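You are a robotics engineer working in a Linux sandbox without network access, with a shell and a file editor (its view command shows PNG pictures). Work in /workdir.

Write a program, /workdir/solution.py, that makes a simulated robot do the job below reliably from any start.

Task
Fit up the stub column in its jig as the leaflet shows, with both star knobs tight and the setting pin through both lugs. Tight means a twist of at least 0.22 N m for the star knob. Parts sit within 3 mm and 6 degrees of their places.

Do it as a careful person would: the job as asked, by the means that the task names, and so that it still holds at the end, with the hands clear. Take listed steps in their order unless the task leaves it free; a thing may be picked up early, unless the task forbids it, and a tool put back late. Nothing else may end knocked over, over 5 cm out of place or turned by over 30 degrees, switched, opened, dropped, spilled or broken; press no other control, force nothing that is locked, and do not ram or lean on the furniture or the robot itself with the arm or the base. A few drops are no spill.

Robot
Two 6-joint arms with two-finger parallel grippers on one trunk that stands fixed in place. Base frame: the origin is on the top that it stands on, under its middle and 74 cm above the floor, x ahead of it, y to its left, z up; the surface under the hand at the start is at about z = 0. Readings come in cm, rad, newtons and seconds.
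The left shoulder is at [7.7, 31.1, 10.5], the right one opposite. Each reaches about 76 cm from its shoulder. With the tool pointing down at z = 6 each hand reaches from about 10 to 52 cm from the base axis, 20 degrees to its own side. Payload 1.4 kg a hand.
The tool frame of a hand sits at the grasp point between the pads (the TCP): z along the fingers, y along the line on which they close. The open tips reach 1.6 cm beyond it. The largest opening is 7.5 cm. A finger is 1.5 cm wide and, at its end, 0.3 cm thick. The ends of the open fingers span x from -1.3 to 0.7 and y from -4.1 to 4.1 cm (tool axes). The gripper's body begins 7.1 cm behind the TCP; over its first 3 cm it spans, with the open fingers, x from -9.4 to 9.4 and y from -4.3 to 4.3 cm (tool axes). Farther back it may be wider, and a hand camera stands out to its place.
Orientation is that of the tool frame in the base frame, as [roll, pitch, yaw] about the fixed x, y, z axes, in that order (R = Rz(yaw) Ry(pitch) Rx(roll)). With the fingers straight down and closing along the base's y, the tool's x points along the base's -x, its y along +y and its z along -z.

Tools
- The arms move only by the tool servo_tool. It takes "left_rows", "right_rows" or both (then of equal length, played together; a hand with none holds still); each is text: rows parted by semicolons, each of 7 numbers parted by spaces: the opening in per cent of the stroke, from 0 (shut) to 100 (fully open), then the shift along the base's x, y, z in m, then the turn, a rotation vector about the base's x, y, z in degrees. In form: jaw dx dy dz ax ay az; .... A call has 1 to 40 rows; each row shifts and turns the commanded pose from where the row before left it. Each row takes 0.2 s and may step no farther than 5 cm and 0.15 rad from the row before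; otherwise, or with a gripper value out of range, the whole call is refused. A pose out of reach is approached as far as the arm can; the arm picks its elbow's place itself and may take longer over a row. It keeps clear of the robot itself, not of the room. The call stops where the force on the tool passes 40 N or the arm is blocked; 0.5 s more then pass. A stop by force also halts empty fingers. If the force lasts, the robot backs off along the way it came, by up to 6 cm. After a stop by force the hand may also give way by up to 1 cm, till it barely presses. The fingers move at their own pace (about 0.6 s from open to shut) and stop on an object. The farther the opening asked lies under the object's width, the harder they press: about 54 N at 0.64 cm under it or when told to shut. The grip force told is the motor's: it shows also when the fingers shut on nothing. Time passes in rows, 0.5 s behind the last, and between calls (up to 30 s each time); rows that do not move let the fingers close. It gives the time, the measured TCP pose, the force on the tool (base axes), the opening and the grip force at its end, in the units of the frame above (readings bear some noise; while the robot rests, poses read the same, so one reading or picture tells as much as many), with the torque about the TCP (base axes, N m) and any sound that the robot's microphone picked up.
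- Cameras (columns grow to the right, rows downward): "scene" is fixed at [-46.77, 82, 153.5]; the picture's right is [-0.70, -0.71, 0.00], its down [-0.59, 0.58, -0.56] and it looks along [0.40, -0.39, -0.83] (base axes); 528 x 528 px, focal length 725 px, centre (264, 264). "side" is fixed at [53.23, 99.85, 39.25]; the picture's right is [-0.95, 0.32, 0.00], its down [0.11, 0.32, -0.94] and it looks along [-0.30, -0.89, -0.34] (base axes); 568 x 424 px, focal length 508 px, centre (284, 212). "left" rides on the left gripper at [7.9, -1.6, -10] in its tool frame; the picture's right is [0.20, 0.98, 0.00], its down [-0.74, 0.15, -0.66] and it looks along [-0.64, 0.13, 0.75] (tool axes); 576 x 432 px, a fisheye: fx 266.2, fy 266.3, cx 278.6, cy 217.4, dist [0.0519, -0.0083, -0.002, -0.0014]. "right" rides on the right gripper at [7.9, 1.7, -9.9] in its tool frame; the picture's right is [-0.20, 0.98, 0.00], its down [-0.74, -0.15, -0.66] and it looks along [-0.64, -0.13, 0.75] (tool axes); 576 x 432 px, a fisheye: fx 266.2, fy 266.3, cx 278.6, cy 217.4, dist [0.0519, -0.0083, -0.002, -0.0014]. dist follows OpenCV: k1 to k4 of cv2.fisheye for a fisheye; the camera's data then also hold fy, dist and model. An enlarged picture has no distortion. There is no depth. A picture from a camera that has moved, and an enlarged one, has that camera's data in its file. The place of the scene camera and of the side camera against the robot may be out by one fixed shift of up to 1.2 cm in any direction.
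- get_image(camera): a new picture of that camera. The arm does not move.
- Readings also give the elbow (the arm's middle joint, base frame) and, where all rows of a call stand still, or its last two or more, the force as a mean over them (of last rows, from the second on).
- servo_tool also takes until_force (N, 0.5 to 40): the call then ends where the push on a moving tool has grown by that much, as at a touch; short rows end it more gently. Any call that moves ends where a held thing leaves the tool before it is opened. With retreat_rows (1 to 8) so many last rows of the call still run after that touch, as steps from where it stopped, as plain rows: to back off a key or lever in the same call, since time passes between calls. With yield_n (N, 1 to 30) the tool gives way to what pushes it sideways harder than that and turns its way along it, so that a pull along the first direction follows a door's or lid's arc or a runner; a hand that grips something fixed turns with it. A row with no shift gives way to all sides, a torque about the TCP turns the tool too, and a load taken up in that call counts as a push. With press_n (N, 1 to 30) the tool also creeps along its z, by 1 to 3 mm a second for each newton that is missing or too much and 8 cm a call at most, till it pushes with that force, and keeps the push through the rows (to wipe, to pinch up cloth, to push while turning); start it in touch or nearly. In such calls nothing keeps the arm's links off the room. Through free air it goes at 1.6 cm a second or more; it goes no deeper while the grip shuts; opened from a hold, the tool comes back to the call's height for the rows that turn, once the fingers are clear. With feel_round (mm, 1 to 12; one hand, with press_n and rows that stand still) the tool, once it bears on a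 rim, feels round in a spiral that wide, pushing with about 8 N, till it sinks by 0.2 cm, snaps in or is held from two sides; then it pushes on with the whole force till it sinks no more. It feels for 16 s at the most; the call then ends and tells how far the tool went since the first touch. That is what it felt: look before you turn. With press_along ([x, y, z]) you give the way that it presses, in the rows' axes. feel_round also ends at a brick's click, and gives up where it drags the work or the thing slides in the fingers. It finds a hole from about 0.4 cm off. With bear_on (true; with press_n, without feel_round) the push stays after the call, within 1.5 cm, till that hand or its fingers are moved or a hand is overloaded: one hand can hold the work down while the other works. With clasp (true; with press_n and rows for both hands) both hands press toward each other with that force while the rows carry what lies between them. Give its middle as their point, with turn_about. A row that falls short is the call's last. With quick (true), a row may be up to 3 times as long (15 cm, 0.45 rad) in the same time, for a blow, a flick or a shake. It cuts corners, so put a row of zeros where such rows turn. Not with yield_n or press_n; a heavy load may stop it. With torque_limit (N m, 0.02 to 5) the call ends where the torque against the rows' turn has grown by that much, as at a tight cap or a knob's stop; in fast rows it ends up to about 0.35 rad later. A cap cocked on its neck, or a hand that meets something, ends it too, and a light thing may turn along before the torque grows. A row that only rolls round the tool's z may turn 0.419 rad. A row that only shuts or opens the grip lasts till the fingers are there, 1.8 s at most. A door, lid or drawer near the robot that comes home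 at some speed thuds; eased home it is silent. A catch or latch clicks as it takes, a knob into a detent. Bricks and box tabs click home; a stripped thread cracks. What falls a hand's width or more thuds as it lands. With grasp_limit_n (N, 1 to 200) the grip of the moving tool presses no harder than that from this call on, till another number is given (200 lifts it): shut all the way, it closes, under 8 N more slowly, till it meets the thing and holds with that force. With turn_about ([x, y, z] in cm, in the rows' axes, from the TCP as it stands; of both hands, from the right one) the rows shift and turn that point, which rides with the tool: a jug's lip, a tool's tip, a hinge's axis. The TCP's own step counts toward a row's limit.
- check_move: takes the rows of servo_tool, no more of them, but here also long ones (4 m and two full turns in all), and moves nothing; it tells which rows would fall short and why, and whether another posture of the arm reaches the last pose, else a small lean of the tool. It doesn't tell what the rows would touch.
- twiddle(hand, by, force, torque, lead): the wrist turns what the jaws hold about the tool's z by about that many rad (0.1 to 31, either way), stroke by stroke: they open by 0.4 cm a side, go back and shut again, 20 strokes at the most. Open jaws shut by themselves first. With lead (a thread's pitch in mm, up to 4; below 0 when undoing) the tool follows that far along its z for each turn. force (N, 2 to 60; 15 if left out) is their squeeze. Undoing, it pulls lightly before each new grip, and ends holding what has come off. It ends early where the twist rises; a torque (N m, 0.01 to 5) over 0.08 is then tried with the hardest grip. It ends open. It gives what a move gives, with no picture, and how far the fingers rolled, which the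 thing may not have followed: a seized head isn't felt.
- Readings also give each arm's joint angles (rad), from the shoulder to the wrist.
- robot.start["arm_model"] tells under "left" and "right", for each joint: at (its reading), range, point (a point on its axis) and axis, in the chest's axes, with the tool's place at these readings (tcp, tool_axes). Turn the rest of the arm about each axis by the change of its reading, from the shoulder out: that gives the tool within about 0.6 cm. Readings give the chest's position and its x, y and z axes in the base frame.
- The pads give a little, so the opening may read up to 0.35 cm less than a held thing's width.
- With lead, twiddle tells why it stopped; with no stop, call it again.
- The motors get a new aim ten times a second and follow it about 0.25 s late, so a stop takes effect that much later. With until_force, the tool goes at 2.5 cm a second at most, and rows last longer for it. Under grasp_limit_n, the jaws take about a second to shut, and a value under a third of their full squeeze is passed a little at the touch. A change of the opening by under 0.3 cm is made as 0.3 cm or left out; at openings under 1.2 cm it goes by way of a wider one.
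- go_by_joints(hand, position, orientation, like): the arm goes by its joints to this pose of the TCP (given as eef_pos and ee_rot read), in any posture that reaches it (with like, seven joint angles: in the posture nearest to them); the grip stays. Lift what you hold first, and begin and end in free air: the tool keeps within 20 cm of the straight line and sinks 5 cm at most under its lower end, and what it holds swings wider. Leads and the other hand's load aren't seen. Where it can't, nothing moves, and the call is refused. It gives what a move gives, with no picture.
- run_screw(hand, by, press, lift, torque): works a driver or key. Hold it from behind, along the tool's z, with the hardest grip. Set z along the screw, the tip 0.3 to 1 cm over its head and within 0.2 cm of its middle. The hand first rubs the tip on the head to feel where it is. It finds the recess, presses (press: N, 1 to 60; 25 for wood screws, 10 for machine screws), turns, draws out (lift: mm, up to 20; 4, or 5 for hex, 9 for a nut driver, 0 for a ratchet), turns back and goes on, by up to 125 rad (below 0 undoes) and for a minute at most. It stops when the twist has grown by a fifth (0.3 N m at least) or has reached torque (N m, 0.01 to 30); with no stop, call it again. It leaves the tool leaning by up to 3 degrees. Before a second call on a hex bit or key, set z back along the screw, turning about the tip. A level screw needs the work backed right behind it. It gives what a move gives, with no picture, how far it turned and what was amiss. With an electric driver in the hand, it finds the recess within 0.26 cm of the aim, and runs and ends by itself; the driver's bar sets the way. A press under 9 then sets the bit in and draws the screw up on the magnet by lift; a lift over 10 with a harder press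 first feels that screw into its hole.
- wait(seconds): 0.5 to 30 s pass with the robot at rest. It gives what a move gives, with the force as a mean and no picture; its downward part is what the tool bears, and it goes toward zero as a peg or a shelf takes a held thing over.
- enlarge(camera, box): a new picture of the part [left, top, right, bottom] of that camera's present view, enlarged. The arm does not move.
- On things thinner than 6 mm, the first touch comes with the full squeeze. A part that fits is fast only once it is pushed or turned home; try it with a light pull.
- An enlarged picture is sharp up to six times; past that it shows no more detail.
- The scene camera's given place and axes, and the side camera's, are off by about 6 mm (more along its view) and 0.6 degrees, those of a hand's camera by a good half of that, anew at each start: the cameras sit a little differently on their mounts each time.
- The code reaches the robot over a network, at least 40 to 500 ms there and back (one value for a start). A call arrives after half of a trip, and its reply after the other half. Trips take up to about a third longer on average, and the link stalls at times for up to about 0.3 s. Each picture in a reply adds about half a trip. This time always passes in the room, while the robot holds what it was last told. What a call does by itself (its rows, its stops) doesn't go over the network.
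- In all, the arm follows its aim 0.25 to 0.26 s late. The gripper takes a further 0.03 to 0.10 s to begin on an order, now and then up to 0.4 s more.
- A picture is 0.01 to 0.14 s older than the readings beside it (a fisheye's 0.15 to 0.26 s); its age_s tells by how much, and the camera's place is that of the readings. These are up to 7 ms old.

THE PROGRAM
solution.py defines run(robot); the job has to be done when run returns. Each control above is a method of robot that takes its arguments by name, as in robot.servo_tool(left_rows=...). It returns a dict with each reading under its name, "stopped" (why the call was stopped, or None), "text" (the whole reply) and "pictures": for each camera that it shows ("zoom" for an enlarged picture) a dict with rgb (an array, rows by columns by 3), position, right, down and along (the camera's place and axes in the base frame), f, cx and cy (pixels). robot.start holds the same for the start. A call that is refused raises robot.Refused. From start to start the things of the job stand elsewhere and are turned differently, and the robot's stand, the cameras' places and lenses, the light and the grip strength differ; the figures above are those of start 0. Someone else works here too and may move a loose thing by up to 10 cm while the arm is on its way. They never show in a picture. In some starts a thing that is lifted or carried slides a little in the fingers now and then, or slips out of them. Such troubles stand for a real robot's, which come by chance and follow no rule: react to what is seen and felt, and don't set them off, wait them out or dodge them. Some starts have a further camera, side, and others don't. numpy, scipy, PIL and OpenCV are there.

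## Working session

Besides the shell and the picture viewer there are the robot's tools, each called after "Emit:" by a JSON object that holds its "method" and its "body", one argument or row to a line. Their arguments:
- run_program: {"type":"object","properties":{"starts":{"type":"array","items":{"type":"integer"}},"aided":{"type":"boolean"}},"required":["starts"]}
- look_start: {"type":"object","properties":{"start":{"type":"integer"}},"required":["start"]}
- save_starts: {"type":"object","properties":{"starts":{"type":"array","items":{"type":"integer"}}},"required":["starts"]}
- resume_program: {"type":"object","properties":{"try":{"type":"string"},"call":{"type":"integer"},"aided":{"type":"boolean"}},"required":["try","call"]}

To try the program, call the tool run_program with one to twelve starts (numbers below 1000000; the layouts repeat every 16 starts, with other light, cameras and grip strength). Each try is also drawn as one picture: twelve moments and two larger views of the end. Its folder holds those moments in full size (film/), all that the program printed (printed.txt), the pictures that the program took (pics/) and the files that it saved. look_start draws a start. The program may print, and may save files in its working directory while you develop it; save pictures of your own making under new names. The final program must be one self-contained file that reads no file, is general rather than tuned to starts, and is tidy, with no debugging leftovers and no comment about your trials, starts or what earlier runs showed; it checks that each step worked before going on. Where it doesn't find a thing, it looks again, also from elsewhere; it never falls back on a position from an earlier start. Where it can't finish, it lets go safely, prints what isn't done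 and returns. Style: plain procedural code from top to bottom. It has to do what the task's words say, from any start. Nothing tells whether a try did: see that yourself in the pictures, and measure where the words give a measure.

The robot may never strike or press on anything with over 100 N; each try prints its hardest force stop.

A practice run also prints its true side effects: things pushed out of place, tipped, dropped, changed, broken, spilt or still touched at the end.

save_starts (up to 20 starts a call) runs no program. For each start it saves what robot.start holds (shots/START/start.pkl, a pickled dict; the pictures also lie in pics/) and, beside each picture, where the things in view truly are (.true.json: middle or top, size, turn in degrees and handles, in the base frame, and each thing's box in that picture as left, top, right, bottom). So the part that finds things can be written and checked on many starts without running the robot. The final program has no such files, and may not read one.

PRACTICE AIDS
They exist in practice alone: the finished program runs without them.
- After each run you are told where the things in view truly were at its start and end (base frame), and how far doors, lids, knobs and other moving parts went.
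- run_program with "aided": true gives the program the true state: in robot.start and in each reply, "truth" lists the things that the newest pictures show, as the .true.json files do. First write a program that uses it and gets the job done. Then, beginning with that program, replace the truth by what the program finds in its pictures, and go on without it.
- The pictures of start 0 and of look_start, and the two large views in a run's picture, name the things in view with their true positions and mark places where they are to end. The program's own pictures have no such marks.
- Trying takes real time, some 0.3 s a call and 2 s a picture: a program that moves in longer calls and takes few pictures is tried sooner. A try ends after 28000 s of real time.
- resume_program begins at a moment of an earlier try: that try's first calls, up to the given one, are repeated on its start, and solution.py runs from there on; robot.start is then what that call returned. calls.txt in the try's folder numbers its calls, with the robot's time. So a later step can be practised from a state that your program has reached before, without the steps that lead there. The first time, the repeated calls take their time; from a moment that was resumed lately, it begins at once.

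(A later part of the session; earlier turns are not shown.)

```bash
cd /workdir/dev; cat geo.py kin.py
```

```text
import numpy as np
import cv2
from scipy.spatial.transform import Rotation

# ---------------------------------------------------------------- poses (cm, degrees)

def pose(position=(0, 0, 0), rotation=None):
    M = np.eye(4)
    M[:3, 3] = position
    if rotation is not None:
        M[:3, :3] = rotation
    return M


def shift(x=0.0, y=0.0, z=0.0):
    return pose((x, y, z))


def turn(axis, degrees):
    return pose(rotation=Rotation.from_euler(axis, degrees, degrees=True).as_matrix())


def flat(x, y, z, yaw):
    return shift(x, y, z) @ turn('z', yaw)


def inverse(M):
    return pose(-M[:3, :3].T @ M[:3, 3], M[:3, :3].T)


def apply(M, points):
    return np.asarray(points, float) @ M[:3, :3].T + M[:3, 3]


def from_twist(v):
    return pose(v[:3], Rotation.from_rotvec(v[3:]).as_matrix())


def to_twist(M):
    return np.r_[M[:3, 3], Rotation.from_matrix(M[:3, :3]).as_rotvec()]


def yaw_of(M):
    return np.degrees(np.arctan2(M[1, 0], M[0, 0]))


def wrap(angle, period=360.0):
    return (angle + period / 2) % period - period / 2


def unit(v):
    return v / (np.linalg.norm(v, axis=-1, keepdims=True) + 1e-12)


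# ---------------------------------------------------------------- cameras

def camera_pose(picture):
    u, _, vt = np.linalg.svd(np.array([picture['right'], picture['down'], picture['along']], float).T)
    return pose(picture['position'], u @ vt)


def project(picture, P):
    """Pixels of points given in the camera's own frame."""
    if 'dist' not in picture:
        return picture['f'] * P[..., :2] / np.maximum(P[..., 2:], 1e-3) + (picture['cx'], picture['cy'])
    r = np.hypot(P[..., 0], P[..., 1]) + 1e-9
    angle = np.minimum(np.arctan2(r, P[..., 2]), 1.5)
    k, a = picture['dist'], angle * angle
    scale = angle * (1 + a * (k[0] + a * (k[1] + a * (k[2] + a * k[3])))) / r
    return P[..., :2] * scale[..., None] * (picture['f'], picture['fy']) + (picture['cx'], picture['cy'])


def sight(picture, pixels):
    """Unit rays of pixels, in the camera's own frame."""
    xy = (np.asarray(pixels, float) - (picture['cx'], picture['cy'])) / (picture['f'], picture.get('fy', picture['f']))
    if 'dist' not in picture:
        return unit(np.concatenate([xy, np.ones_like(xy[..., :1])], -1))
    r = np.linalg.norm(xy, axis=-1, keepdims=True) + 1e-9
    angle, k = r.copy(), picture['dist']
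    for _ in range(8):
        a = angle * angle
        angle = r / (1 + a * (k[0] + a * (k[1] + a * (k[2] + a * k[3]))))
    return np.concatenate([xy / r * np.sin(angle), np.cos(angle)], -1)


def on_level(picture, camera, pixels, z):
    d = sight(picture, pixels) @ camera[:3, :3].T
    return camera[:3, 3] + d * ((z - camera[2, 3]) / np.minimum(d[..., 2], -1e-3))[..., None]


# ---------------------------------------------------------------- solids

def solid(faces):
    """A mesh from plane faces; each is a list of loops, the outer one anticlockwise from outside."""
    triangles, owner, normals, sides = [], [], [], {}
    for loops in faces:
        outer = np.array(loops[0], float)
        normal = unit(np.cross(outer, np.roll(outer, -1, 0)).sum(0))
        for loop in loops:
            loop = np.array(loop, float)
            for i in range(1, len(loop) - 1):
                triangles.append(loop[[0, i, i + 1]])
                owner.append(len(normals))
            for a, b in zip(loop, np.roll(loop, -1, 0)):
                key = frozenset((tuple(a.round(6)), tuple(b.round(6))))
                sides.setdefault(key, [a, b]).append(normal)
        normals.append(normal)
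    edges = np.array([s for s in sides.values() if len(s) == 4])
    return {'triangles': np.array(triangles), 'owner': np.array(owner), 'normals': np.array(normals)[owner],
            'edges': edges[:, :2], 'beside': edges[:, 2:]}


def anticlockwise(outline):
    p = np.array(outline, float)
    q = np.roll(p, -1, 0)
    return p if (p[:, 0] * q[:, 1] - p[:, 1] * q[:, 0]).sum() > 0 else p[::-1]


def prism(outline, z0, z1, holes=()):
    loops = [anticlockwise(outline)] + [anticlockwise(h)[::-1] for h in holes]
    faces = [[[(x, y, z1) for x, y in loop] for loop in loops], [[(x, y, z0) for x, y in loop[::-1]] for loop in loops]]
    for loop in loops:
        for a, b in zip(loop, np.roll(loop, -1, 0)):
            faces.append([[(*a, z0), (*b, z0), (*b, z1), (*a, z1)]])
    return solid(faces)


def loft(rings):
    """A solid through rings of points, each anticlockwise about the way to the next."""
    faces = [[rings[0][::-1]], [rings[-1]]]
    for low, high in zip(rings, rings[1:]):
        for i in range(len(low)):
            faces.append([[low[i - 1], low[i], high[i], high[i - 1]]])
    return solid(faces)


def circle(x, y, radius, n=20):
    a = np.arange(n) * 2 * np.pi / n
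    return np.c_[x + radius * np.cos(a), y + radius * np.sin(a)]


def oblong(x, y, length, width, chamfer=0.0):
    a, b, c = length / 2, width / 2, chamfer
    if not c:
        return np.array([(-a, -b), (a, -b), (a, b), (-a, b)]) + (x, y)
    return np.array([(c - a, -b), (a - c, -b), (a, c - b), (a, b - c), (a - c, b), (c - a, b), (-a, b - c), (-a, c - b)]) + (x, y)


def lathe(x, y, profile, n=20):
    return loft([[(*p, z) for p in circle(x, y, radius, n)] for radius, z in profile])


def moved(mesh, M):
    R = M[:3, :3].T
    return dict(mesh, triangles=apply(M, mesh['triangles']), edges=apply(M, mesh['edges']),
                normals=mesh['normals'] @ R, beside=mesh['beside'] @ R)


def joined(meshes):
    first = np.cumsum([0] + [m['owner'][-1] + 1 for m in meshes])
    whole = {key: np.concatenate([m[key] for m in meshes]) for key in ('triangles', 'normals', 'edges', 'beside')}
    return dict(whole, owner=np.concatenate([m['owner'] + n for m, n in zip(meshes, first)]))


def hidden(points, mesh, eye, slack=0.04):
    """Which points the mesh hides from the eye; all three are in one frame."""
    corners = mesh['triangles'] - eye
    depth = np.einsum('ij,ij->i', corners[:, 0], mesh['normals'])
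    front = depth < 0
    covered = np.zeros(len(points), bool)
    if not front.any() or not len(points):
        return covered
    corners, normals, depth = corners[front], mesh['normals'][front], depth[front]
    distance = np.linalg.norm(points - eye, axis=1)
    rays = (points - eye) / distance[:, None]
    spokes = unit(corners.reshape(-1, 3))
    middle = unit(spokes.mean(0))
    cone = (spokes @ middle).min()
    near = np.flatnonzero(rays @ middle >= (cone if cone > 0 else -1))
    rays = rays[near] + (1.1e-6, 2.3e-6, 0.7e-6)
    above = sum((rays @ np.cross(corners[:, i - 1], corners[:, i]).T > 0).astype(np.int8) for i in range(3))
    starts = np.flatnonzero(np.diff(mesh['owner'][front], prepend=-1))
    winding = np.add.reduceat((above == 0).astype(np.int8) - (above == 3), starts, axis=1)
    reach = depth[starts] / np.minimum(rays @ normals[starts].T, -1e-9)
    covered[near] = ((winding != 0) & (reach < distance[near, None] - slack)).any(1)
    return covered
from geo import *

# ---------------------------------------------------------------- the arms

SIDE = {'left': 1.0, 'right': -1.0}
DOWN = pose(rotation=np.diag([-1.0, 1.0, -1.0]))
UPPER_ARM, FOREARM, WRIST, HAND = 26.4, (24.5, 6.0), 7.4, (-4.4, 0.0, -16.63)
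LOWEST = np.array([-2.5, -1.536, 0.035, -1.536, -1.536, -2.06])
HIGHEST = np.array([2.5, 2.059, 3.054, 1.536, 1.536, 2.06])


def spin(axis, angle):
    i, j = (axis + 1) % 3, (axis + 2) % 3
    M = np.eye(4)
    M[i, i] = M[j, j] = np.cos(angle)
    M[j, i] = np.sin(angle)
    M[i, j] = -M[j, i]
    return M


def links(hand, q):
    """The frames of the six joints and of the tool."""
    frames = [shift(6, 30 * SIDE[hand], 10.5) @ spin(2, q[0])]
    frames.append(frames[-1] @ shift(2) @ spin(1, q[1]))
    frames.append(frames[-1] @ shift(z=UPPER_ARM) @ spin(1, q[2] - np.pi / 2))
    frames.append(frames[-1] @ shift(FOREARM[0], 0, FOREARM[1]) @ spin(1, q[3] - np.pi / 2))
    frames.append(frames[-1] @ shift(z=-WRIST) @ spin(0, q[4]))
    frames.append(frames[-1] @ spin(2, q[5]))
    return frames + [frames[-1] @ shift(*HAND) @ DOWN]


def joints_for(hand, tool):
    """The joint angles for a tool pose, limits aside; None beyond the arm's length."""
    wrist = tool @ DOWN @ shift(*-np.array(HAND))
    x, y, z = wrist[:3, 3] - (6, 30 * SIDE[hand], 10.5)
    yaw = np.arctan2(y, x)
    R = spin(2, -yaw)[:3, :3] @ wrist[:3, :3]
    pitch = np.arctan2(R[0, 2], R[2, 2])
    r, z = np.hypot(x, y) - 2 + WRIST * np.sin(pitch), z + WRIST * np.cos(pitch)
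    forearm = np.hypot(*FOREARM)
    cosine = (r * r + z * z - UPPER_ARM ** 2 - forearm ** 2) / (2 * UPPER_ARM * forearm)
    if abs(cosine) > 1:
        return None
    bend = np.arccos(cosine)
    shoulder = np.arctan2(r, z) - np.arctan2(forearm * np.sin(bend), UPPER_ARM + forearm * cosine)
    elbow = bend + np.arctan2(FOREARM[1], FOREARM[0])
    return np.array([yaw, shoulder, elbow, pitch + np.pi - shoulder - elbow,
                     -np.arcsin(np.clip(R[1, 2], -1, 1)), np.arctan2(R[1, 0], R[1, 1])])


def aimed(position, heading, lean=0.0):
    """A tool pose whose camera looks toward the heading; the fingers lean forward from straight down."""
    return flat(*position, heading) @ turn('y', -lean) @ DOWN


def tool_read(reply, hand):
    return pose(reply[hand + '_eef_pos'], Rotation.from_euler('xyz', reply[hand + '_ee_rot']).as_matrix())
```

```bash
cd /workdir/dev; cat track.py parts.py dbg.py base.py
```

```text
from kin import *

# ---------------------------------------------------------------- fitting edges of known shapes to pictures
# A scene maps names to nodes. A node stands at a pose in its parent's frame and may be moved by the fit;
# its doubt is a 6 x 6 root of the covariance of that pose.

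def doubt(x=0.0, y=0.0, z=0.0, roll=0.0, pitch=0.0, yaw=0.0):
    return np.diag([x, y, z, *np.radians([roll, pitch, yaw])])


def node(parent, at, mesh=None, root=None, traced=True):
    return {'parent': parent, 'at': at, 'mesh': mesh, 'root': root, 'traced': traced, 'u': np.zeros(6)}


def lineage(scene, name):
    return [] if name is None else [name] + lineage(scene, scene[name]['parent'])


def local(n):
    return n['at'] if n['root'] is None else n['at'] @ from_twist(n['root'] @ n['u'])


def placed(scene, name):
    return np.eye(4) if name is None else placed(scene, scene[name]['parent']) @ local(scene[name])


def gradients(picture, blur):
    """Colour gradients of the picture, in units of what counts as a clear edge."""
    store = picture.setdefault('gradients', {})
    if blur not in store:
        image = cv2.GaussianBlur(16 * np.sqrt(picture['rgb'].astype(np.float32) + 6), (0, 0), blur)
        gx, gy = cv2.Sobel(image, -1, 1, 0), cv2.Sobel(image, -1, 0, 1)
        grain = np.median(np.linalg.norm(gx[::5, ::5], axis=2))
        clear = max(3.5 * grain, 36 / (blur + 0.5))
        store[blur] = gx / clear, gy / clear
    return store[blur]


def in_picture(picture, pixels, border=3):
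    height, width = picture['rgb'].shape[:2]
    inside = ((pixels > border) & (pixels < (width - border, height - border))).all(-1)
    if 'dist' in picture:
        inside &= np.linalg.norm(pixels - (picture['cx'], picture['cy']), axis=-1) < 1.03 * picture['f']
    return inside


def edge_points(picture, mesh, M, spacing):
    """Points along the mesh's edges that face the camera, with their ways, in the mesh's frame."""
    edges, beside = mesh['edges'], mesh['beside']
    facing = np.einsum('ijk,ik->ij', beside, inverse(M)[:3, 3] - edges.mean(1)) > 0
    sharp = np.einsum('ij,ij->i', beside[:, 0], beside[:, 1]) < 0.8
    edges = edges[np.where(sharp, facing.any(1), facing[:, 0] != facing[:, 1])]
    ends = unit(apply(M, edges))
    length = picture['f'] * np.linalg.norm(ends[:, 1] - ends[:, 0], axis=1) / spacing
    marks = np.arange(0.5, length.sum())
    which = np.searchsorted(np.cumsum(length), marks)
    part = (np.cumsum(length)[which] - marks) / length[which]
    way = edges[which, 1] - edges[which, 0]
    points = edges[which, 0] + way * part[:, None]
    seen = apply(M, points)
    keep = (seen[:, 2] > 1) & in_picture(picture, project(picture, seen))
    return points[keep], unit(way[keep])


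def outline(scene, picture, camera, spacing):
    """The edge points that the camera should see: owner, place in the owner's frame, pixel and normal."""
    to_camera = inverse(placed(scene, camera))
    frames = {name: to_camera @ placed(scene, name) for name, n in scene.items() if n['mesh'] is not None}
    owner, own, points, ways = [], [], [], []
    for name, M in frames.items():
        if scene[name]['traced']:
            P, way = edge_points(picture, scene[name]['mesh'], M, spacing)
            owner += [name] * len(P)
            own.append(P)
            points.append(apply(M, P))
            ways.append(way @ M[:3, :3].T)
    owner, own, points, ways = np.array(owner, str), np.vstack(own), np.vstack(points), np.vstack(ways)
    keep = np.ones(len(points), bool)
    for name, M in frames.items():
        back = inverse(M)
        keep[keep] = ~hidden(apply(back, points[keep]), scene[name]['mesh'], back[:3, 3])
    pixels = project(picture, points[keep])
    along = unit(project(picture, points[keep] + 0.01 * ways[keep]) - pixels)
    return {'owner': owner[keep], 'own': own[keep], 'points': points[keep], 'pixels': pixels,
            'normals': np.c_[-along[:, 1], along[:, 0]]}


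def edges_near(picture, pixels, normals, radius):
    """Offsets along each normal, and strengths, of the best few edges that run the right way."""
    gx, gy = gradients(picture, 0.8 if radius < 8 else 1.4)
    steps = np.arange(-radius - 1, radius + 2)
    along = np.c_[normals[:, 1], -normals[:, 0]]
    across_sum = along_sum = 0
    for aside in (-1.5, 0, 1.5):
        at = (pixels[:, None] + normals[:, None] * steps[:, None] + along[:, None] * aside - 0.5).astype(np.float32)
        x, y = (cv2.remap(g, at[..., 0], at[..., 1], cv2.INTER_LINEAR) for g in (gx, gy))
        across_sum = across_sum + x * normals[:, :1, None] + y * normals[:, 1:, None]
        along_sum = along_sum + x * along[:, :1, None] + y * along[:, 1:, None]
    g = np.linalg.norm(across_sum, axis=2) / 3
    clean = g - np.linalg.norm(along_sum, axis=2) / 2
    before, here, after = g[:, :-2], g[:, 1:-1], g[:, 2:]
    strength = np.where((here >= after) & (here > before) & (clean[:, 1:-1] > 0.25), clean[:, 1:-1], 0)
    offsets = steps[1:-1] + 0.5 * (before - after) / np.minimum(before - 2 * here + after, -1e-6)
    best = np.argsort(-strength, axis=1)[:, :4]
    strength = np.take_along_axis(strength, best, 1)
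    return np.take_along_axis(offsets, best, 1).clip(-99, 99), strength / np.sqrt(1 + strength ** 2)


def fit(scene, views, radii, spacing=5):
    """Moves the doubtful nodes onto the edges in the views, each a picture and its camera's node."""
    free = [name for name, n in scene.items() if n['root'] is not None]
    for radius in radii:
        found = []
        for picture, camera in views:
            seen = outline(scene, picture, camera, spacing)
            if len(seen['own']):
                found.append((picture, camera, seen, *edges_near(picture, seen['pixels'], seen['normals'], radius)))
        for width in radius * np.array([0.6, 0.45, 0.33, 0.25]):
            H = np.eye(6 * len(free))
            b = -np.concatenate([scene[name]['u'] for name in free])
            poses = {name: placed(scene, name) for name in scene}
            support = {}
            for picture, camera, seen, offsets, strengths in found:
                to_camera = inverse(poses[camera])
                for name in np.unique(seen['owner']):
                    rows = seen['owner'] == name
                    P, normals = apply(to_camera @ poses[name], seen['own'][rows]), seen['normals'][rows]
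                    pixels = project(picture, P)
                    slope = np.stack([((project(picture, P + step) - pixels) * normals).sum(1) for step in 1e-3 * np.eye(3)], 1) * 1e3
                    misses = offsets[rows] - ((pixels - seen['pixels'][rows]) * normals).sum(1)[:, None]
                    likely = strengths[rows] * np.exp(-0.5 * (misses / width) ** 2)
                    pick = np.arange(len(P)), likely.argmax(1)
                    weight = likely[pick] / (likely[pick] + 0.25) / max(width, 1.0) ** 2
                    carriers, eyes = lineage(scene, name), lineage(scene, camera)
                    J = np.zeros((len(P), len(b)))
                    for k, other in enumerate(free):
                        sign = (other in carriers) - (other in eyes)
                        if sign:
                            M = to_camera @ poses[other]
                            pull = slope @ M[:3, :3]
                            J[:, 6 * k:6 * k + 6] = sign * np.c_[pull, np.cross(apply(inverse(M), P), pull)] @ scene[other]['root']
                    H += J.T @ (J * weight[:, None])
                    b += J.T @ (misses[pick] * weight)
                    support[name] = support.get(name, 0) + np.array([(strengths[rows] * np.exp(-0.5 * misses ** 2)).max(1).sum(), len(P)])
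            for name, step in zip(free, np.linalg.solve(H, b).reshape(-1, 6)):
                scene[name]['u'] = scene[name]['u'] + step
    covariance = np.linalg.inv(H)
    for k, name in enumerate(free):
        root = scene[name]['root']
        scene[name]['covariance'] = root @ covariance[6 * k:6 * k + 6, 6 * k:6 * k + 6] @ root.T
    for name, n in scene.items():
        n['matched'], n['expected'] = support.get(name, (0.0, 0.0))


def edge_maps(picture, blur):
    """For each of eight directions, how near each pixel is to an edge across that direction."""
    store = picture.setdefault('maps', {})
    if not store:
        gx, gy = gradients(picture, 0.8)
        xx, xy, yy = (gx * gx).sum(2), (gx * gy).sum(2), (gy * gy).sum(2)
        store[0] = []
        for angle in np.arange(8) * np.pi / 8:
            c, s = np.float32(np.cos(angle)), np.float32(np.sin(angle))
            across = np.maximum(c * c * xx + 2 * c * s * xy + s * s * yy, 0)
            strength = np.maximum(np.sqrt(across) - 1.5 * np.sqrt(np.maximum(xx + yy - across, 0)) - 0.2, 0)
            store[0].append(strength / (1 + strength))
    if blur not in store:
        reach = np.ones((2 * int(blur / 2) + 1,) * 2, np.uint8)
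        store[blur] = np.array([cv2.GaussianBlur(cv2.dilate(m, reach), (0, 0), blur) for m in store[0]])
        store[blur][:, [0, -1]] = store[blur][:, :, [0, -1]] = 0
    return store[blur]


def search(scene, name, picture, camera, blurs=(6, 4, 2.5, 1.5, 1), count=1500):
    """Tries many poses of one node within its doubt and moves it to the one that meets most edges."""
    n = scene[name]
    seen = outline(scene, picture, camera, 4)
    is_eye = name in lineage(scene, camera)
    rows = np.flatnonzero([(name in lineage(scene, owner)) != is_eye for owner in seen['owner']])
    if len(rows) < 8:
        return
    rows = rows[np.linspace(0, len(rows) - 1, min(len(rows), 260)).astype(int)]
    bins = np.round(np.arctan2(seen['normals'][rows, 1], seen['normals'][rows, 0]) / (np.pi / 8)).astype(int) % 8
    to_camera = inverse(placed(scene, camera))
    rest = to_camera @ placed(scene, n['parent']) @ n['at']
    now = to_camera @ placed(scene, name)
    own = apply(inverse(rest if is_eye else now), seen['points'][rows])
    height, width = picture['rgb'].shape[:2]
    rng = np.random.default_rng(0)
    used = np.abs(n['root']).sum(0) > 0
    tries = np.vstack([n['u'], rng.normal(size=(2 * count, 6)) * used])
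    for blur in np.repeat(blurs, 2):
        twists = tries @ n['root'].T
        R = Rotation.from_rotvec(twists[:, 3:]).as_matrix()
        if is_eye:
            P = apply(now, (own - twists[:, None, :3]) @ R)
        else:
            P = apply(rest, own @ R.transpose(0, 2, 1) + twists[:, None, :3])
        pixels = project(picture, P).astype(int)
        score = edge_maps(picture, blur)[bins, pixels[..., 1].clip(0, height - 1), pixels[..., 0].clip(0, width - 1)].mean(1)
        order = np.argsort(0.002 * (tries ** 2).sum(1) - score)
        best = tries[order[:max(count // 25, 12)]]
        first, second, third = (best[rng.integers(len(best), size=count)] for _ in range(3))
        tries = np.vstack([best, first + rng.uniform(0.1, 0.7, (count, 1)) * (second - third)])
    n['u'] = best[0]
from track import *

# ---------------------------------------------------------------- the shapes of things

UPRIGHT = turn('x', 90)
BOTH = (-1, 1)


def jig_mesh():
    solids = [prism(oblong(0, 0, 19, 30, 0.4), 0, 2, [circle(a * 7.8, y, 0.8, 14) for a in BOTH for y in range(-10, 11, 5)])]
    for a in BOTH:
        solids += [lathe(a * 4.8, -a * 4.8, [(0.65, 2), (0.65, 2.9), (0.3, 3.72)], 14),
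                   lathe(a * 4.5, a * 9, [(0.5, 2), (0.5, 4.62)], 14),
                   prism(oblong(a * 4.5, a * 12.1, 3.55, 1.8), 2, 2.58)]
        for b in BOTH:
            solids += [prism(oblong(a * 4.5 + b * 1.565, a * 12.1, 0.4, 1.55), 2.58, 3.2),
                       prism(circle(a * 8.1, b * 13.6, 0.5, 14), 2, 2.03)]
    return joined(solids)


def sole_mesh():
    holes = [oblong(0, 0, 5.1, 5.1)] + [circle(a * 4.8, b * 4.8, 0.705, 16) for a in BOTH for b in BOTH]
    holes += [oblong(a * 4.5, 0, 2, 0.66) for a in BOTH] + [oblong(0, a * 4.5, 0.66, 2) for a in BOTH]
    return prism(oblong(0, 0, 13, 13, 0.2), 0, 0.6, holes)


def finger_mesh(side, opening, sections):
    rings = []
    for z, front, back, thickness in sections:
        near, far = sorted((side * opening / 2, side * (opening / 2 + thickness)))
        rings.append([(back, near, z), (front, near, z), (front, far, z), (back, far, z)])
    return loft(rings)


FINGER = [(-6.2, 1.12, -9.4, 2.43), (-5.4, 1.0, -5.5, 2.05), (-1.25, 0.52, -2.9, 0.67), (1.6, 0.35, -0.75, 0.3)]
BODY = prism(oblong(-4.3, 0, 10.4, 9.4), -16, -6.3)
MOUNT = {'left': from_twist(np.array([7.875, -1.627, -9.916, -0.600, -0.488, 1.304])),
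         'right': from_twist(np.array([7.927, 1.642, -9.860, -0.515, -0.633, 1.690]))}
from parts import *
from meas import sheet
np.set_printoptions(precision=3,suppress=True,linewidth=170)
def overlay(scene,pic,cam,sp=3):
    im=pic['rgb'][:,:,::-1].copy(); s=outline(scene,pic,cam,sp)
    cols=[(0,255,0),(0,255,255),(255,0,255),(255,255,0),(0,128,255)]; names=list(scene)
    for o,(u,v) in zip(s['owner'],s['pixels']): im[int(v),int(u)]=cols[names.index(o)%5]
    return im
import numpy as np, cv2, json, pickle, glob, os
from scipy.spatial.transform import Rotation as Rot
R0=np.diag([-1.,1.,-1.])
def T(p=(0,0,0),R=None):
    M=np.eye(4); M[:3,3]=p
    if R is not None: M[:3,:3]=R
    return M
def rz(d): return Rot.from_euler('z',d,degrees=True).as_matrix()
def ry(d): return Rot.from_euler('y',d,degrees=True).as_matrix()
def rx(d): return Rot.from_euler('x',d,degrees=True).as_matrix()
def inv(M): return T(-M[:3,:3].T@M[:3,3],M[:3,:3].T)
def app(M,P): return np.asarray(P,float)@M[:3,:3].T+M[:3,3]
def tool(r,h): return T(r[h+'_eef_pos'],Rot.from_euler('xyz',r[h+'_ee_rot']).as_matrix())
def down(p,yaw=0,tilt=0,roll=0): return T(p,rz(yaw)@ry(tilt)@rx(roll)@R0)
def campose(p):
    R=np.array([p['right'],p['down'],p['along']],float).T
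    u,s,vt=np.linalg.svd(R); return T(p['position'],u@vt)
def proj(p,Pc):
    Pc=np.asarray(Pc,float)
    if 'dist' in p:
        r=np.hypot(Pc[...,0],Pc[...,1])+1e-12; th=np.arctan2(r,Pc[...,2]); k=p['dist']; t2=th*th
        s=th*(1+t2*(k[0]+t2*(k[1]+t2*(k[2]+t2*k[3]))))/r
        return np.stack([p['cx']+p['f']*s*Pc[...,0],p['cy']+p['fy']*s*Pc[...,1]],-1)
    return np.stack([p['cx']+p['f']*Pc[...,0]/Pc[...,2],p['cy']+p['f']*Pc[...,1]/Pc[...,2]],-1)
def rays(p,uv):
    uv=np.asarray(uv,float); x=(uv[...,0]-p['cx'])/p['f']; y=(uv[...,1]-p['cy'])/p.get('fy',p['f'])
    if 'dist' in p:
        rd=np.hypot(x,y)+1e-12; th=rd.copy(); k=p['dist']
        for _ in range(8):
            t2=th*th; th=rd/(1+t2*(k[0]+t2*(k[1]+t2*(k[2]+t2*k[3]))))
        return np.stack([x/rd*np.sin(th),y/rd*np.sin(th),np.cos(th)],-1)
    d=np.stack([x,y,np.ones_like(x)],-1); return d/np.linalg.norm(d,axis=-1,keepdims=True)
def onplane(p,uv,z,C=None):
    C=campose(p) if C is None else C
    d=rays(p,uv)@C[:3,:3].T; return C[:3,3]+d*((z-C[2,3])/d[...,2])[...,None]
def load(f):
    f=f[:-4] if f.endswith('.png') else f
    p=json.load(open(f+'.json')); p['rgb']=cv2.imread(f+'.png')[:,:,::-1].copy(); return p
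def rows_to(A,B,jaw,step=4.0,ang=0.13):
    d=B[:3,3]-A[:3,3]; w=Rot.from_matrix(B[:3,:3]@A[:3,:3].T).as_rotvec()
    n=int(max(1,np.ceil(np.linalg.norm(d)/step),np.ceil(np.linalg.norm(w)/ang)))
    return [f"{jaw:.1f} "+' '.join(f'{v:.5f}' for v in d/n/100)+' '+' '.join(f'{v:.3f}' for v in np.degrees(w/n))]*n
S={}
def go(robot,h,B,jaw=100,step=3.0,**kw):
    rows=rows_to(tool(S['r'],h),B,jaw,step)+[f'{jaw} 0 0 0 0 0 0']
    for i in range(0,len(rows),40):
        S['r']=robot.servo_tool(**{h+'_rows':';'.join(rows[i:i+40])},**kw)
    return S['r']
def zoom_at(robot,h,pic,P,rad,C=None):
    """enlarge round base point P, radius rad cm"""
    C=campose(pic) if C is None else C
    c=app(inv(C),P); uv=proj(pic,c); r=pic['f']*rad/np.linalg.norm(c)
    H,W=pic['rgb'].shape[:2]
    box=[int(max(0,uv[0]-r)),int(max(0,uv[1]-r)),int(min(W,uv[0]+r)),int(min(H,uv[1]+r))]
    return robot.enlarge(camera=h,box=box)['pictures']['zoom']
```

```bash
cd /workdir; cat solution.py; cat dev/c_fit.py dev/c_model.py dev/m_fing.py dev/meas.py dev/m.py; ls start0/pics shots/0 shots/0/pics; cat shots/0/pics/000_scene.true.json | head -c 3000
```

```text
import sys; sys.path.insert(0,'/workdir/dev')
from kin import *
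from base import rows_to
import pickle
S={}; LOG=[]
def goq(robot,h,q,jaw=100):
    q0=joints_for(h,tool_read(S['r'],h))
    n=int(max(2,np.abs(q-q0).max()/0.07)); P=[links(h,q0+(q-q0)*k/n)[-1] for k in range(n+1)]
    rows=sum((rows_to(a,b,jaw,4.5) for a,b in zip(P,P[1:])),[])+[f'{jaw} 0 0 0 0 0 0']*2
    for i in range(0,len(rows),40):
        S['r']=robot.servo_tool(**{h+'_rows':';'.join(rows[i:i+40])})
        if S['r']['stopped']: print(S['r']['stopped'])
    LOG.append((h,q,tool_read(S['r'],h),S['r'][h+'_grip_width'],None))
def safe(h,q0,q):
    for k in np.linspace(0,1,15):
        L=links(h,q0+(q-q0)*k); t=L[-1]; P=apply(t,[(0,4,1.6),(0,-4,1.6),(9.5,0,-9),(-9.4,4,-6),(-9.4,-4,-6),(-4.4,0,-24)])
        if P[:,2].min()<min(11.5,8+k*20) or P[:,0].max()>49 or P[:,0].min()<10: return False
    return True
def run(robot):
    S['r']=robot.start; rng=np.random.default_rng(1)
    t={x['name']:x for x in robot.start['truth']}
    J=(np.array(t['sole plate']['centre'])+t['fork lug']['centre'])/2; J[2]=2
    park={h:joints_for(h,aimed((24,SIDE[h]*44,18),SIDE[h]*35,15)) for h in SIDE}
    for h in SIDE: goq(robot,h,park[h])
    for h in SIDE:
        for jaw in(100,55,15):
            goq(robot,h,park[h],jaw); goq(robot,h,park[h],jaw)
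            LOG.append((h,'fingers',tool_read(S['r'],h),S['r'][h+'_grip_width'],robot.enlarge(camera=h,box=[180,150,380,290])['pictures']['zoom']))
        q0=park[h]; n=0
        while n<22:
            d=np.degrees(np.arctan2(J[1]-30*SIDE[h],J[0]-6))
            M=aimed(J+rng.uniform((-14,-14,10),(12,14,20)),d+rng.uniform(-100,100),rng.uniform(-15,45))@turn('x',rng.uniform(-8,8))
            q=joints_for(h,M)
            if q is None or (q<LOWEST+.12).any() or (q>HIGHEST-.12).any() or q[2]<.6 or not safe(h,q0,q): continue
            c=unit(apply(inverse(M),J)-(7.9,0,-10))
            if c@unit(np.array([-.4,0,.9]))<.9: continue
            goq(robot,h,q); q0=q; n+=1
            LOG.append((h,'pic',tool_read(S['r'],h),S['r'][h+'_grip_width'],robot.get_image(camera=h)['pictures'][h]))
        goq(robot,h,park[h])
    pickle.dump((J,robot.start['truth'],LOG),open('log.pkl','wb'))
from dbg import *
import pickle,time
JP={8:(31.6,15),6:(30.4,4.2),7:(31.4,4.8),10:(33.6,5)}
JIG=jig_mesh(); SOLE=sole_mesh(); out={}; ims=[]
F=joined([finger_mesh(s,7.3,[(z,a+.3,b-.3,t+.4) for z,a,b,t in FINGER]) for s in BOTH]+[BODY])
for st in JP:
    J,truth,LOG=pickle.load(open(f'../runs/007_start{st}/log.pkl','rb')); out[st]=[]
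    W=flat(*JP[st],0,0)
    for i,(h,tag,T,w,pic) in enumerate(LOG):
        if pic is None or tag!='pic': continue
        t0=time.time()
        sc=dict(jig=node(None,W,JIG),hand=node(None,T,F,doubt(.7,.7,.7,3,3,3),False),cam=node('hand',inverse(T)@camera_pose(pic)))
        search(sc,'hand',pic,'cam'); fit(sc,[(pic,'cam')],(6,4,3,2))
        q=sc['jig']['matched']/sc['jig']['expected']
        out[st].append((h,T,camera_pose(pic),placed(sc,'cam'),q,sc['hand']['covariance'],LOG[i-1][1]))
        print(f'{q:.2f}',end=' ')
        if q<.45 and len(ims)<6: ims.append(overlay(sc,pic,'cam'))
        pic.pop('maps'); pic.pop('gradients')
    print(time.time()-t0)
pickle.dump(out,open('/tmp/cal.pkl','wb'))
if ims: sheet(ims,'/tmp/m1.png')
from dbg import *
import pickle
from scipy.optimize import least_squares
D=pickle.load(open('/tmp/cal.pkl','rb'))
def torques(h,q):
    L=links(h,q); M=[(1,1.3,(0,0,13)),(2,1.2,(12,0,5)),(3,.45,(3,0,-3)),(4,.4,(0,0,-3)),(6,.75,(-4,0,-9))]
    ax=[2,1,1,1,0,2]; t=np.zeros(6)
    for j in range(6):
        for k,m,c in M:
            if k>=j: t[j]+=L[j][:3,ax[j]]@np.cross((apply(L[k],c)-L[j][:3,3])/100,(0,0,-9.81*m))
    return t
allr=[]
for mode in('off','grav','grav+dir','grav+sign'):
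  print(mode)
  for st in D:
    for h in SIDE:
        d=[x for x in D[st] if x[0]==h]; Q=[joints_for(h,x[1]) for x in d]; TT=[torques(h,q) for q in Q]
        DIR=[np.zeros(6)]+[np.sign(b-a) for a,b in zip(Q,Q[1:])]
        def model(x,i):
            dq=x[:6].copy()
            if 'grav' in mode: dq+=x[15:21]*TT[i]
            if 'dir' in mode: dq+=x[21:27]*DIR[i]
            if 'sign' in mode: dq+=x[21:27]*np.where(np.abs(TT[i])>1e-3,np.tanh(TT[i]/.03),DIR[i])
            return from_twist(np.r_[x[12:14],x[14]*.1,0,0,0])@links(h,Q[i]+dq)[-1]@MOUNT[h]@from_twist(x[6:12])
        def err(x):
            o=[]
            for i,v in enumerate(d):
                E=model(x,i); o.append(np.r_[v[3][:3,3]-E[:3,3],np.degrees(to_twist(v[3]@inverse(E))[3:])])
            return np.array(o)
        s=least_squares(lambda x:np.r_[(err(x)/[.1,.1,.1,.3,.3,.3]).ravel(),x[:6]/.1,x[6:9]/.3,x[9:12]/.007,x[12:15],x[15:]/.1],np.zeros(27))
        x=s.x; print(st,h[0],'rms',err(x).std(0).round(2),'off',np.degrees(x[:6]).round(1),'mnt',x[6:9].round(1),*(['k',np.degrees(x[16:21]).round(2)] if 'grav' in mode else []),*(['b',np.degrees(x[21:27]).round(2)] if '+' in mode else []))
from meas import *
import pickle
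from base import tool
np.set_printoptions(precision=3,suppress=True,linewidth=150)
D='/workdir/runs/005_start8/pics/'
MOUNT={}
for h in('left','right'):
    L=[]
    for i in range(16):
        s=pickle.load(open(f'/workdir/shots/{i}/start.pkl','rb')); L.append(to_twist(inverse(tool(s,h))@camera_pose(s['pictures'][h])))
    MOUNT[h]=from_twist(np.mean(L,0)); print(h,np.mean(L,0),np.std(L,0))
def finger(q,side,w):
    rings=[]
    for k in range(5):
        z,a,b,t=q[f'z{k}'],q[f'a{k}'],q[f'b{k}'],q[f't{k}']
        ys=(w/2,w/2+t) if side>0 else(-w/2-t,-w/2)
        rings.append([(b,ys[0],z),(a,ys[0],z),(a,ys[1],z),(b,ys[1],z)])
    return loft(rings[::-1])
q=dict(z0=1.6,a0=.35,b0=-.7,t0=.25, z1=-.2,a1=.5,b1=-1.8,t1=.6, z2=-3.2,a2=.9,b2=-4.,t2=2., z3=-4.2,a3=1.05,b3=-5.,t3=2.5, z4=-5.7,a4=1.3,b4=-9.,t4=2.7)
V=[];Wd=[];G=[]
for g,(h,ns,ws) in enumerate((('left',(46,49,53,56),(7.49,5.0,2.48,.61)),('right',(65,68,72,75),(7.45,4.97,2.45,.5)))):
    for n,w in zip(ns,ws):
        for f in(f'{n:03d}_zoom',f'{n-1:03d}_{h}'):
            V.append([load(D+f),inverse(MOUNT[h])]); Wd.append(w); G.append(g)
def build(q,w): return joined([finger(q,1,w),finger(q,-1,w)])
q=dict(z0=1.6,a0=.35,b0=-.6,t0=.27, z1=-.5,a1=.5,b1=-2.0,t1=.6, z2=-3.2,a2=.75,b2=-4.,t2=1.6, z3=-4.8,a3=.9,b3=-5.3,t3=2.2, z4=-5.7,a4=1.0,b4=-9.,t4=2.3)
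for g in(0,1):
    i=8*g+2; p,M=V[i]; M=coarse(p,build(q,Wd[i]),M,40,1,(0,),(.98,1,1.02))
    for v,k in zip(V,G):
        if k==g: v[1]=M
free=[k for k in q if k not in('z0','a0','z2','b4')]
for R in(12,12,12,12,8,8,8,5,5,3,3):
    obs=[]
    for (p,M),w in zip(V,Wd):
        mesh=build(q,w); idx,t=samples(mesh,inverse(M)[:3,3],.1 if 'dist' not in p else .25); P,Dd=pts(mesh,idx,t)
        uv=project(p,apply(M,P)); tg=unit(project(p,apply(M,P+Dd*.01))-uv); nr=np.c_[-tg[:,1],tg[:,0]]
        H,W=p['rgb'].shape[:2]; ok=(uv>3).all(1)&(uv<(W-3,H-3)).all(1)
        idx,t,uv,nr=idx[ok],t[ok],uv[ok],nr[ok]
        d,ok=match(p,uv,nr,R if 'dist' not in p else max(2,R//2),max(.8,R/8)); obs.append((idx[ok],t[ok],(uv+nr*d[:,None])[ok],nr[ok]))
    base=[build(q,w)['edges'] for w in Wd]; dm=[(build(dict(q,**{k:q[k]+1e-3}),1)['edges']-build(q,1)['edges'])/1e-3 for k in free]; n=len(free)
    def res(x):
        dd=sum(a*b for a,b in zip(x,dm)); out=[]
        for (p,M),(idx,t,uv,nr),g,e in zip(V,obs,G,base):
            P,_=pts(dict(edges=e+dd),idx,t); out.append(((project(p,apply(M@from_twist(x[n+6*g:n+6*g+6]),P))-uv)*nr).sum(1))
        return np.concatenate(out+[x[:n]*(20 if R>8 else 5),x[n:]*np.tile([1,1,1,3000,3000,3000],2)])
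    s=least_squares(res,np.zeros(n+12),loss='cauchy',f_scale=R/6,max_nfev=10)
    for k,v in zip(free,s.x): q[k]+=v
    for v,g in zip(V,G): v[1]=v[1]@from_twist(s.x[n+6*g:n+6*g+6])
print(np.median(abs(s.fun)),{k:round(float(v),2) for k,v in q.items()})
for h,i in(('left',0),('right',8)):
    t=to_twist(MOUNT[h]@V[i][1]); print(h,t[:3],np.degrees(t[3:]))
sheet([draw(V[i][0],build(q,Wd[i]),V[i][1],step=.05) for i in(4,10,14,11)],'/tmp/m1.png',2)
# offline measuring: parametric multi-view edge fit
from geo import *
from base import load
from scipy.optimize import least_squares
def samples(mesh,eye,step):
    e=mesh['edges']; mid=e.mean(1)
    fr=np.einsum('ijk,ik->ij',mesh['beside'],unit(eye-mid))>0
    sharp=np.einsum('ij,ij->i',mesh['beside'][:,0],mesh['beside'][:,1])<0.85
    ok=np.flatnonzero(np.where(sharp,fr.any(1),fr[:,0]!=fr[:,1]))
    L=np.linalg.norm(e[ok,1]-e[ok,0],axis=1); n=np.maximum(1,(L/step).astype(int))
    idx=np.repeat(ok,n); t=(np.arange(n.sum())-np.repeat(np.cumsum(n)-n,n)+.5)/np.repeat(n,n)
    P=e[idx,0]+(e[idx,1]-e[idx,0])*t[:,None]
    v=~hidden(P,mesh,eye)
    return idx[v],t[v]
def pts(mesh,idx,t):
    e=mesh['edges']; return e[idx,0]+(e[idx,1]-e[idx,0])*t[:,None], unit(e[idx,1]-e[idx,0])
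def match(p,uv,nr,R,blur=0.8):
    im=cv2.GaussianBlur(p['rgb'].astype(np.float32),(0,0),blur)
    o=np.arange(-R-2,R+3); tg=np.c_[-nr[:,1],nr[:,0]]
    prof=0
    for s in(-1.5,0,1.5):
        q=(uv[:,None]+nr[:,None]*o[None,:,None]+tg[:,None]*s-0.5).astype(np.float32)
        prof=prof+cv2.remap(im,q[...,0],q[...,1],cv2.INTER_LINEAR,borderMode=cv2.BORDER_REPLICATE)/3
    g=np.linalg.norm(prof[:,2:]-prof[:,:-2],axis=2)/2
    pk=(g[:,1:-1]>=g[:,2:])&(g[:,1:-1]>g[:,:-2])
    sc=np.where(pk,np.minimum(g[:,1:-1],12)*np.exp(-0.5*(o[2:-2]/(0.6*R))**2),0)
    k=sc.argmax(1); i=np.arange(len(k)); a,b,c=g[i,k],g[i,k+1],g[i,k+2]
    return o[2:-2][k]+0.5*(a-c)/np.minimum(a-2*b+c,-1e-6), (sc[i,k]>0)&(b>2.5)
def fitall(build,par,free,views,radii=(12,8,5,3,3),step=0.25,group=None):
    """views: list of [pic, cam<-object pose]; group: same camera index"""
    par=dict(par); group=group or list(range(len(views))); G=sorted(set(group))
    for R in radii:
        mesh=build(par); obs=[]
        for p,M in views:
            idx,t=samples(mesh,inverse(M)[:3,3],step); P,D=pts(mesh,idx,t)
            uv=project(p,apply(M,P)); tg=unit(project(p,apply(M,P+D*.01))-uv); nr=np.c_[-tg[:,1],tg[:,0]]
            H,W=p['rgb'].shape[:2]; ok=(uv>3).all(1)&(uv<(W-3,H-3)).all(1)
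            idx,t,uv,nr=idx[ok],t[ok],uv[ok],nr[ok]
            d,ok=match(p,uv,nr,R,max(.8,R/8)); obs.append((idx[ok],t[ok],(uv+nr*d[:,None])[ok],nr[ok]))
        fr=free if R<=8 else []
        dm=[build(dict(par,**{k:par[k]+1e-3}))['edges'] for k in fr]; dm=[(x-mesh['edges'])/1e-3 for x in dm]
        def res(x):
            m=dict(edges=mesh['edges']+sum(a*b for a,b in zip(x[:len(fr)],dm))); out=[]
            for (p,M),(idx,t,uv,nr),g in zip(views,obs,group):
                k=len(fr)+6*G.index(g); P,_=pts(m,idx,t)
                out.append(((project(p,apply(M@from_twist(x[k:k+6]),P))-uv)*nr).sum(1))
            return np.concatenate(out+[x[:len(fr)]*3,x[len(fr):]*.3])
        s=least_squares(res,np.zeros(len(fr)+6*len(G)),loss='cauchy',f_scale=R/6,max_nfev=15)
        for k,v in zip(fr,s.x): par[k]+=v
        for v,g in zip(views,group):
            k=len(fr)+6*G.index(g); v[1]=v[1]@from_twist(s.x[k:k+6])
    print('median px',np.median(abs(s.fun)).round(2),{k:round(float(par[k]),3) for k in free})
    return par
def draw(p,mesh,M,col=(0,255,0),im=None,step=0.12):
    im=p['rgb'][:,:,::-1].copy() if im is None else im
    idx,t=samples(mesh,inverse(M)[:3,3],step); uv=project(p,apply(M,pts(mesh,idx,t)[0]))
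    for u,v in uv:
        if 0<=u<im.shape[1] and 0<=v<im.shape[0]: im[int(v),int(u)]=col
    return im
def sheet(ims,out,cols=3):
    h=max(i.shape[0] for i in ims); w=max(i.shape[1] for i in ims)
    M=np.zeros((-(-len(ims)//cols)*h,cols*w,3),np.uint8)
    for k,i in enumerate(ims): r,c=divmod(k,cols); M[r*h:r*h+i.shape[0],c*w:c*w+i.shape[1]]=i
    cv2.imwrite(out,M)
def pnp(p,P,uv,M0):
    s=least_squares(lambda x:(project(p,apply(M0@from_twist(x),P))-uv).ravel(),np.zeros(6)); 
    return M0@from_twist(s.x),np.abs(s.fun).max()
def coarse(p,mesh,M,R=60,step=2,rots=(-4,-2,0,2,4),scales=(0.94,0.97,1,1.03,1.06)):
    idx,t=samples(mesh,inverse(M)[:3,3],0.4); P,D=pts(mesh,idx,t)
    g=cv2.GaussianBlur(p['rgb'].astype(np.float32),(0,0),1.5); gx=cv2.Sobel(g,-1,1,0)/8; gy=cv2.Sobel(g,-1,0,1)/8
    maps=[]
    for k in range(8):
        a=k*np.pi/8; n=np.linalg.norm(gx*np.cos(a)+gy*np.sin(a),axis=2); tt=np.linalg.norm(-gx*np.sin(a)+gy*np.cos(a),axis=2)
        maps.append(cv2.GaussianBlur(np.clip((n-1.5*tt)/6,0,1),(0,0),2.5))
    maps=np.array(maps); H,W=maps.shape[1:]; best=(-1,)
    o=np.arange(-R,R+1,step*2); 
    for r in rots:
      for s in scales:
        M1=M@turn('z',r); M1[:3,3]*=s
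        uv=project(p,apply(M1,P)); tg=project(p,apply(M1,P+D*.01))-uv; b=np.round((np.arctan2(tg[:,1],tg[:,0])+np.pi/2)/(np.pi/8)).astype(int)%8
        u=np.clip(uv[:,0,None].astype(int)+o,0,W-1); v=np.clip(uv[:,1,None].astype(int)+o,0,H-1)
        maps[:,0]=maps[:,-1]=maps[:,:,0]=maps[:,:,-1]=0
        sc=maps[b[:,None,None],v[:,:,None],u[:,None,:]].sum(0); j,i=np.unravel_index(sc.argmax(),sc.shape)
        if sc.max()>best[0]: best=(sc.max(),uv+(o[i],o[j]),M1)
    uv=best[1]; ok=(uv>0).all(1)&(uv<(W,H)).all(1)
    M1=best[2]; x=least_squares(lambda x:(project(p,apply(pose(x)@M1,P[ok]))-uv[ok]).ravel(),np.zeros(3)).x
    return pose(x)@M1
import sys, cv2, numpy as np
# montage: out cols files...
out=sys.argv[1]; cols=int(sys.argv[2]); fs=sys.argv[3:]
ims=[cv2.imread(f) for f in fs]
h=max(i.shape[0] for i in ims); w=max(i.shape[1] for i in ims)
rows=(len(ims)+cols-1)//cols
M=np.zeros((rows*h,cols*w,3),np.uint8)
for k,(i,f) in enumerate(zip(ims,fs)):
    r,c=divmod(k,cols); M[r*h:r*h+i.shape[0],c*w:c*w+i.shape[1]]=i
    cv2.putText(M,f.split('/')[-1][:-4],(c*w+4,r*h+14),0,0.5,(0,255,255),1)
cv2.imwrite(out,M)
shots/0:
pics
start.pkl

shots/0/pics:
000_left.json
000_left.png
000_left.true.json
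000_right.json
000_right.png
000_right.true.json
000_scene.json
000_scene.png
000_scene.true.json
000_side.json
000_side.png
000_side.true.json

start0/pics:
000_left.json
000_left.png
000_right.json
000_right.png
000_scene.json
000_scene.png
000_side.json
000_side.png
{"time_s": 0.0, "things": [{"name": "sole plate", "centre": [29.0, 45.8, 2.3], "size": [13.0, 13.0, 0.6], "yaw": -82.0, "tilt": 0, "foot_top_z": [2.0, 2.6], "box": [110, 318, 187, 380]}, {"name": "slotted head plate", "centre": [41.8, 47.6, 2.3], "size": [9.4, 5.6, 0.6], "yaw": -82.0, "tilt": 0, "foot_top_z": [2.0, 2.6], "box": [87, 306, 116, 335]}, {"name": "square post", "centre": [11.2, 50.3, 5.3], "size": [5.0, 5.0, 10.6], "yaw": 179.0, "tilt": 0, "foot_top_z": [0.0, 10.6], "box": [165, 380, 200, 427]}, {"name": "stiffener gusset", "centre": [21.5, -3.6, 4.7], "size": [3.7, 0.6, 6.6], "yaw": 180.0, "tilt": 0, "foot_top_z": [1.4, 8.0], "box": [310, 226, 322, 250]}, {"name": "stiffener gusset", "centre": [21.5, -8.6, 4.7], "size": [3.7, 0.6, 6.6], "yaw": 180.0, "tilt": 0, "foot_top_z": [1.4, 8.0], "box": [324, 215, 336, 239]}, {"name": "stiffener gusset", "centre": [21.5, -13.6, 4.7], "size": [3.7, 0.6, 6.6], "yaw": 180.0, "tilt": 0, "foot_top_z": [1.4, 8.0], "box": [337, 205, 349, 228]}, {"name": "stiffener gusset", "centre": [21.5, -18.6, 4.7], "size": [3.7, 0.6, 6.6], "yaw": 180.0, "tilt": 0, "foot_top_z": [1.4, 8.0], "box": [349, 194, 361, 217]}, {"name": "fork lug", "centre": [30.0, -3.6, 3.9], "size": [4.4, 0.6, 5.0], "yaw": 180.0, "tilt": 0, "foot_top_z": [1.4, 6.4], "box": [286, 211, 300, 231]}, {"name": "fork lug", "centre": [30.0, -8.6, 3.9], "size": [4.4, 0.6, 5.0], "yaw": 180.0, "tilt": 0, "foot_top_z": [1.4, 6.4], "box": [299, 200, 314, 221]}, {"name": "setting pin", "centre": [30.0, -16.6,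 3.4], "size": [1.2, 1.2, 9.0], "yaw": -90.0, "tilt": 90, "foot_top_z": [2.8, 4.0], "box": [314, 185, 340, 206]}, {"name": "clamp strap", "centre": [15.0, 42.0, 0.5], "size": [7.0, 2.4, 1.0], "yaw": 122.0, "tilt": 0, "foot_top_z": [0.0, 1.0], "box": [192, 362, 210, 392]}, {"name": "clamp strap", "centre": [54.9, 44.9, 0.5], "size": [7.0, 2.4, 1.0], "yaw": 66.0, "tilt": 0, "foot_top_z": [0.0, 1.0]}, {"name": "star knob", "centre": [29.2, -26.1, 1.2], "size": [3.9, 3.4, 2.4], "yaw": -121.0, "tilt": 0, "foot_top_z": [0.0, 2.4], "box": [345, 176, 359, 190]}, {"name": "star knob", "centre": [55.4, -16.1, 1.2], "size": [3.9, 3.4, 2.4], "yaw": -68.0, "tilt": 0, "foot_top_z": [0.0, 2.4], "box": [253, 144, 267, 158]}, {"name": "plate rest", "centre": [34.2, 46.5, 1.0], "size": [15.0, 23.5, 2.0], "yaw": -82.0, "tilt": 0, "foot_top_z": [0.0, 2.0], "box": [76, 305, 191, 387]}, {"name": "gusset holder", "centre": [25.7, -11.1, 1.6], "size": [20.0, 15.5, 3.2], "yaw": -90.0, "tilt": 0, "foot_top_z": [0.0, 3.2], "box": [277, 183, 371, 262]}]}
```

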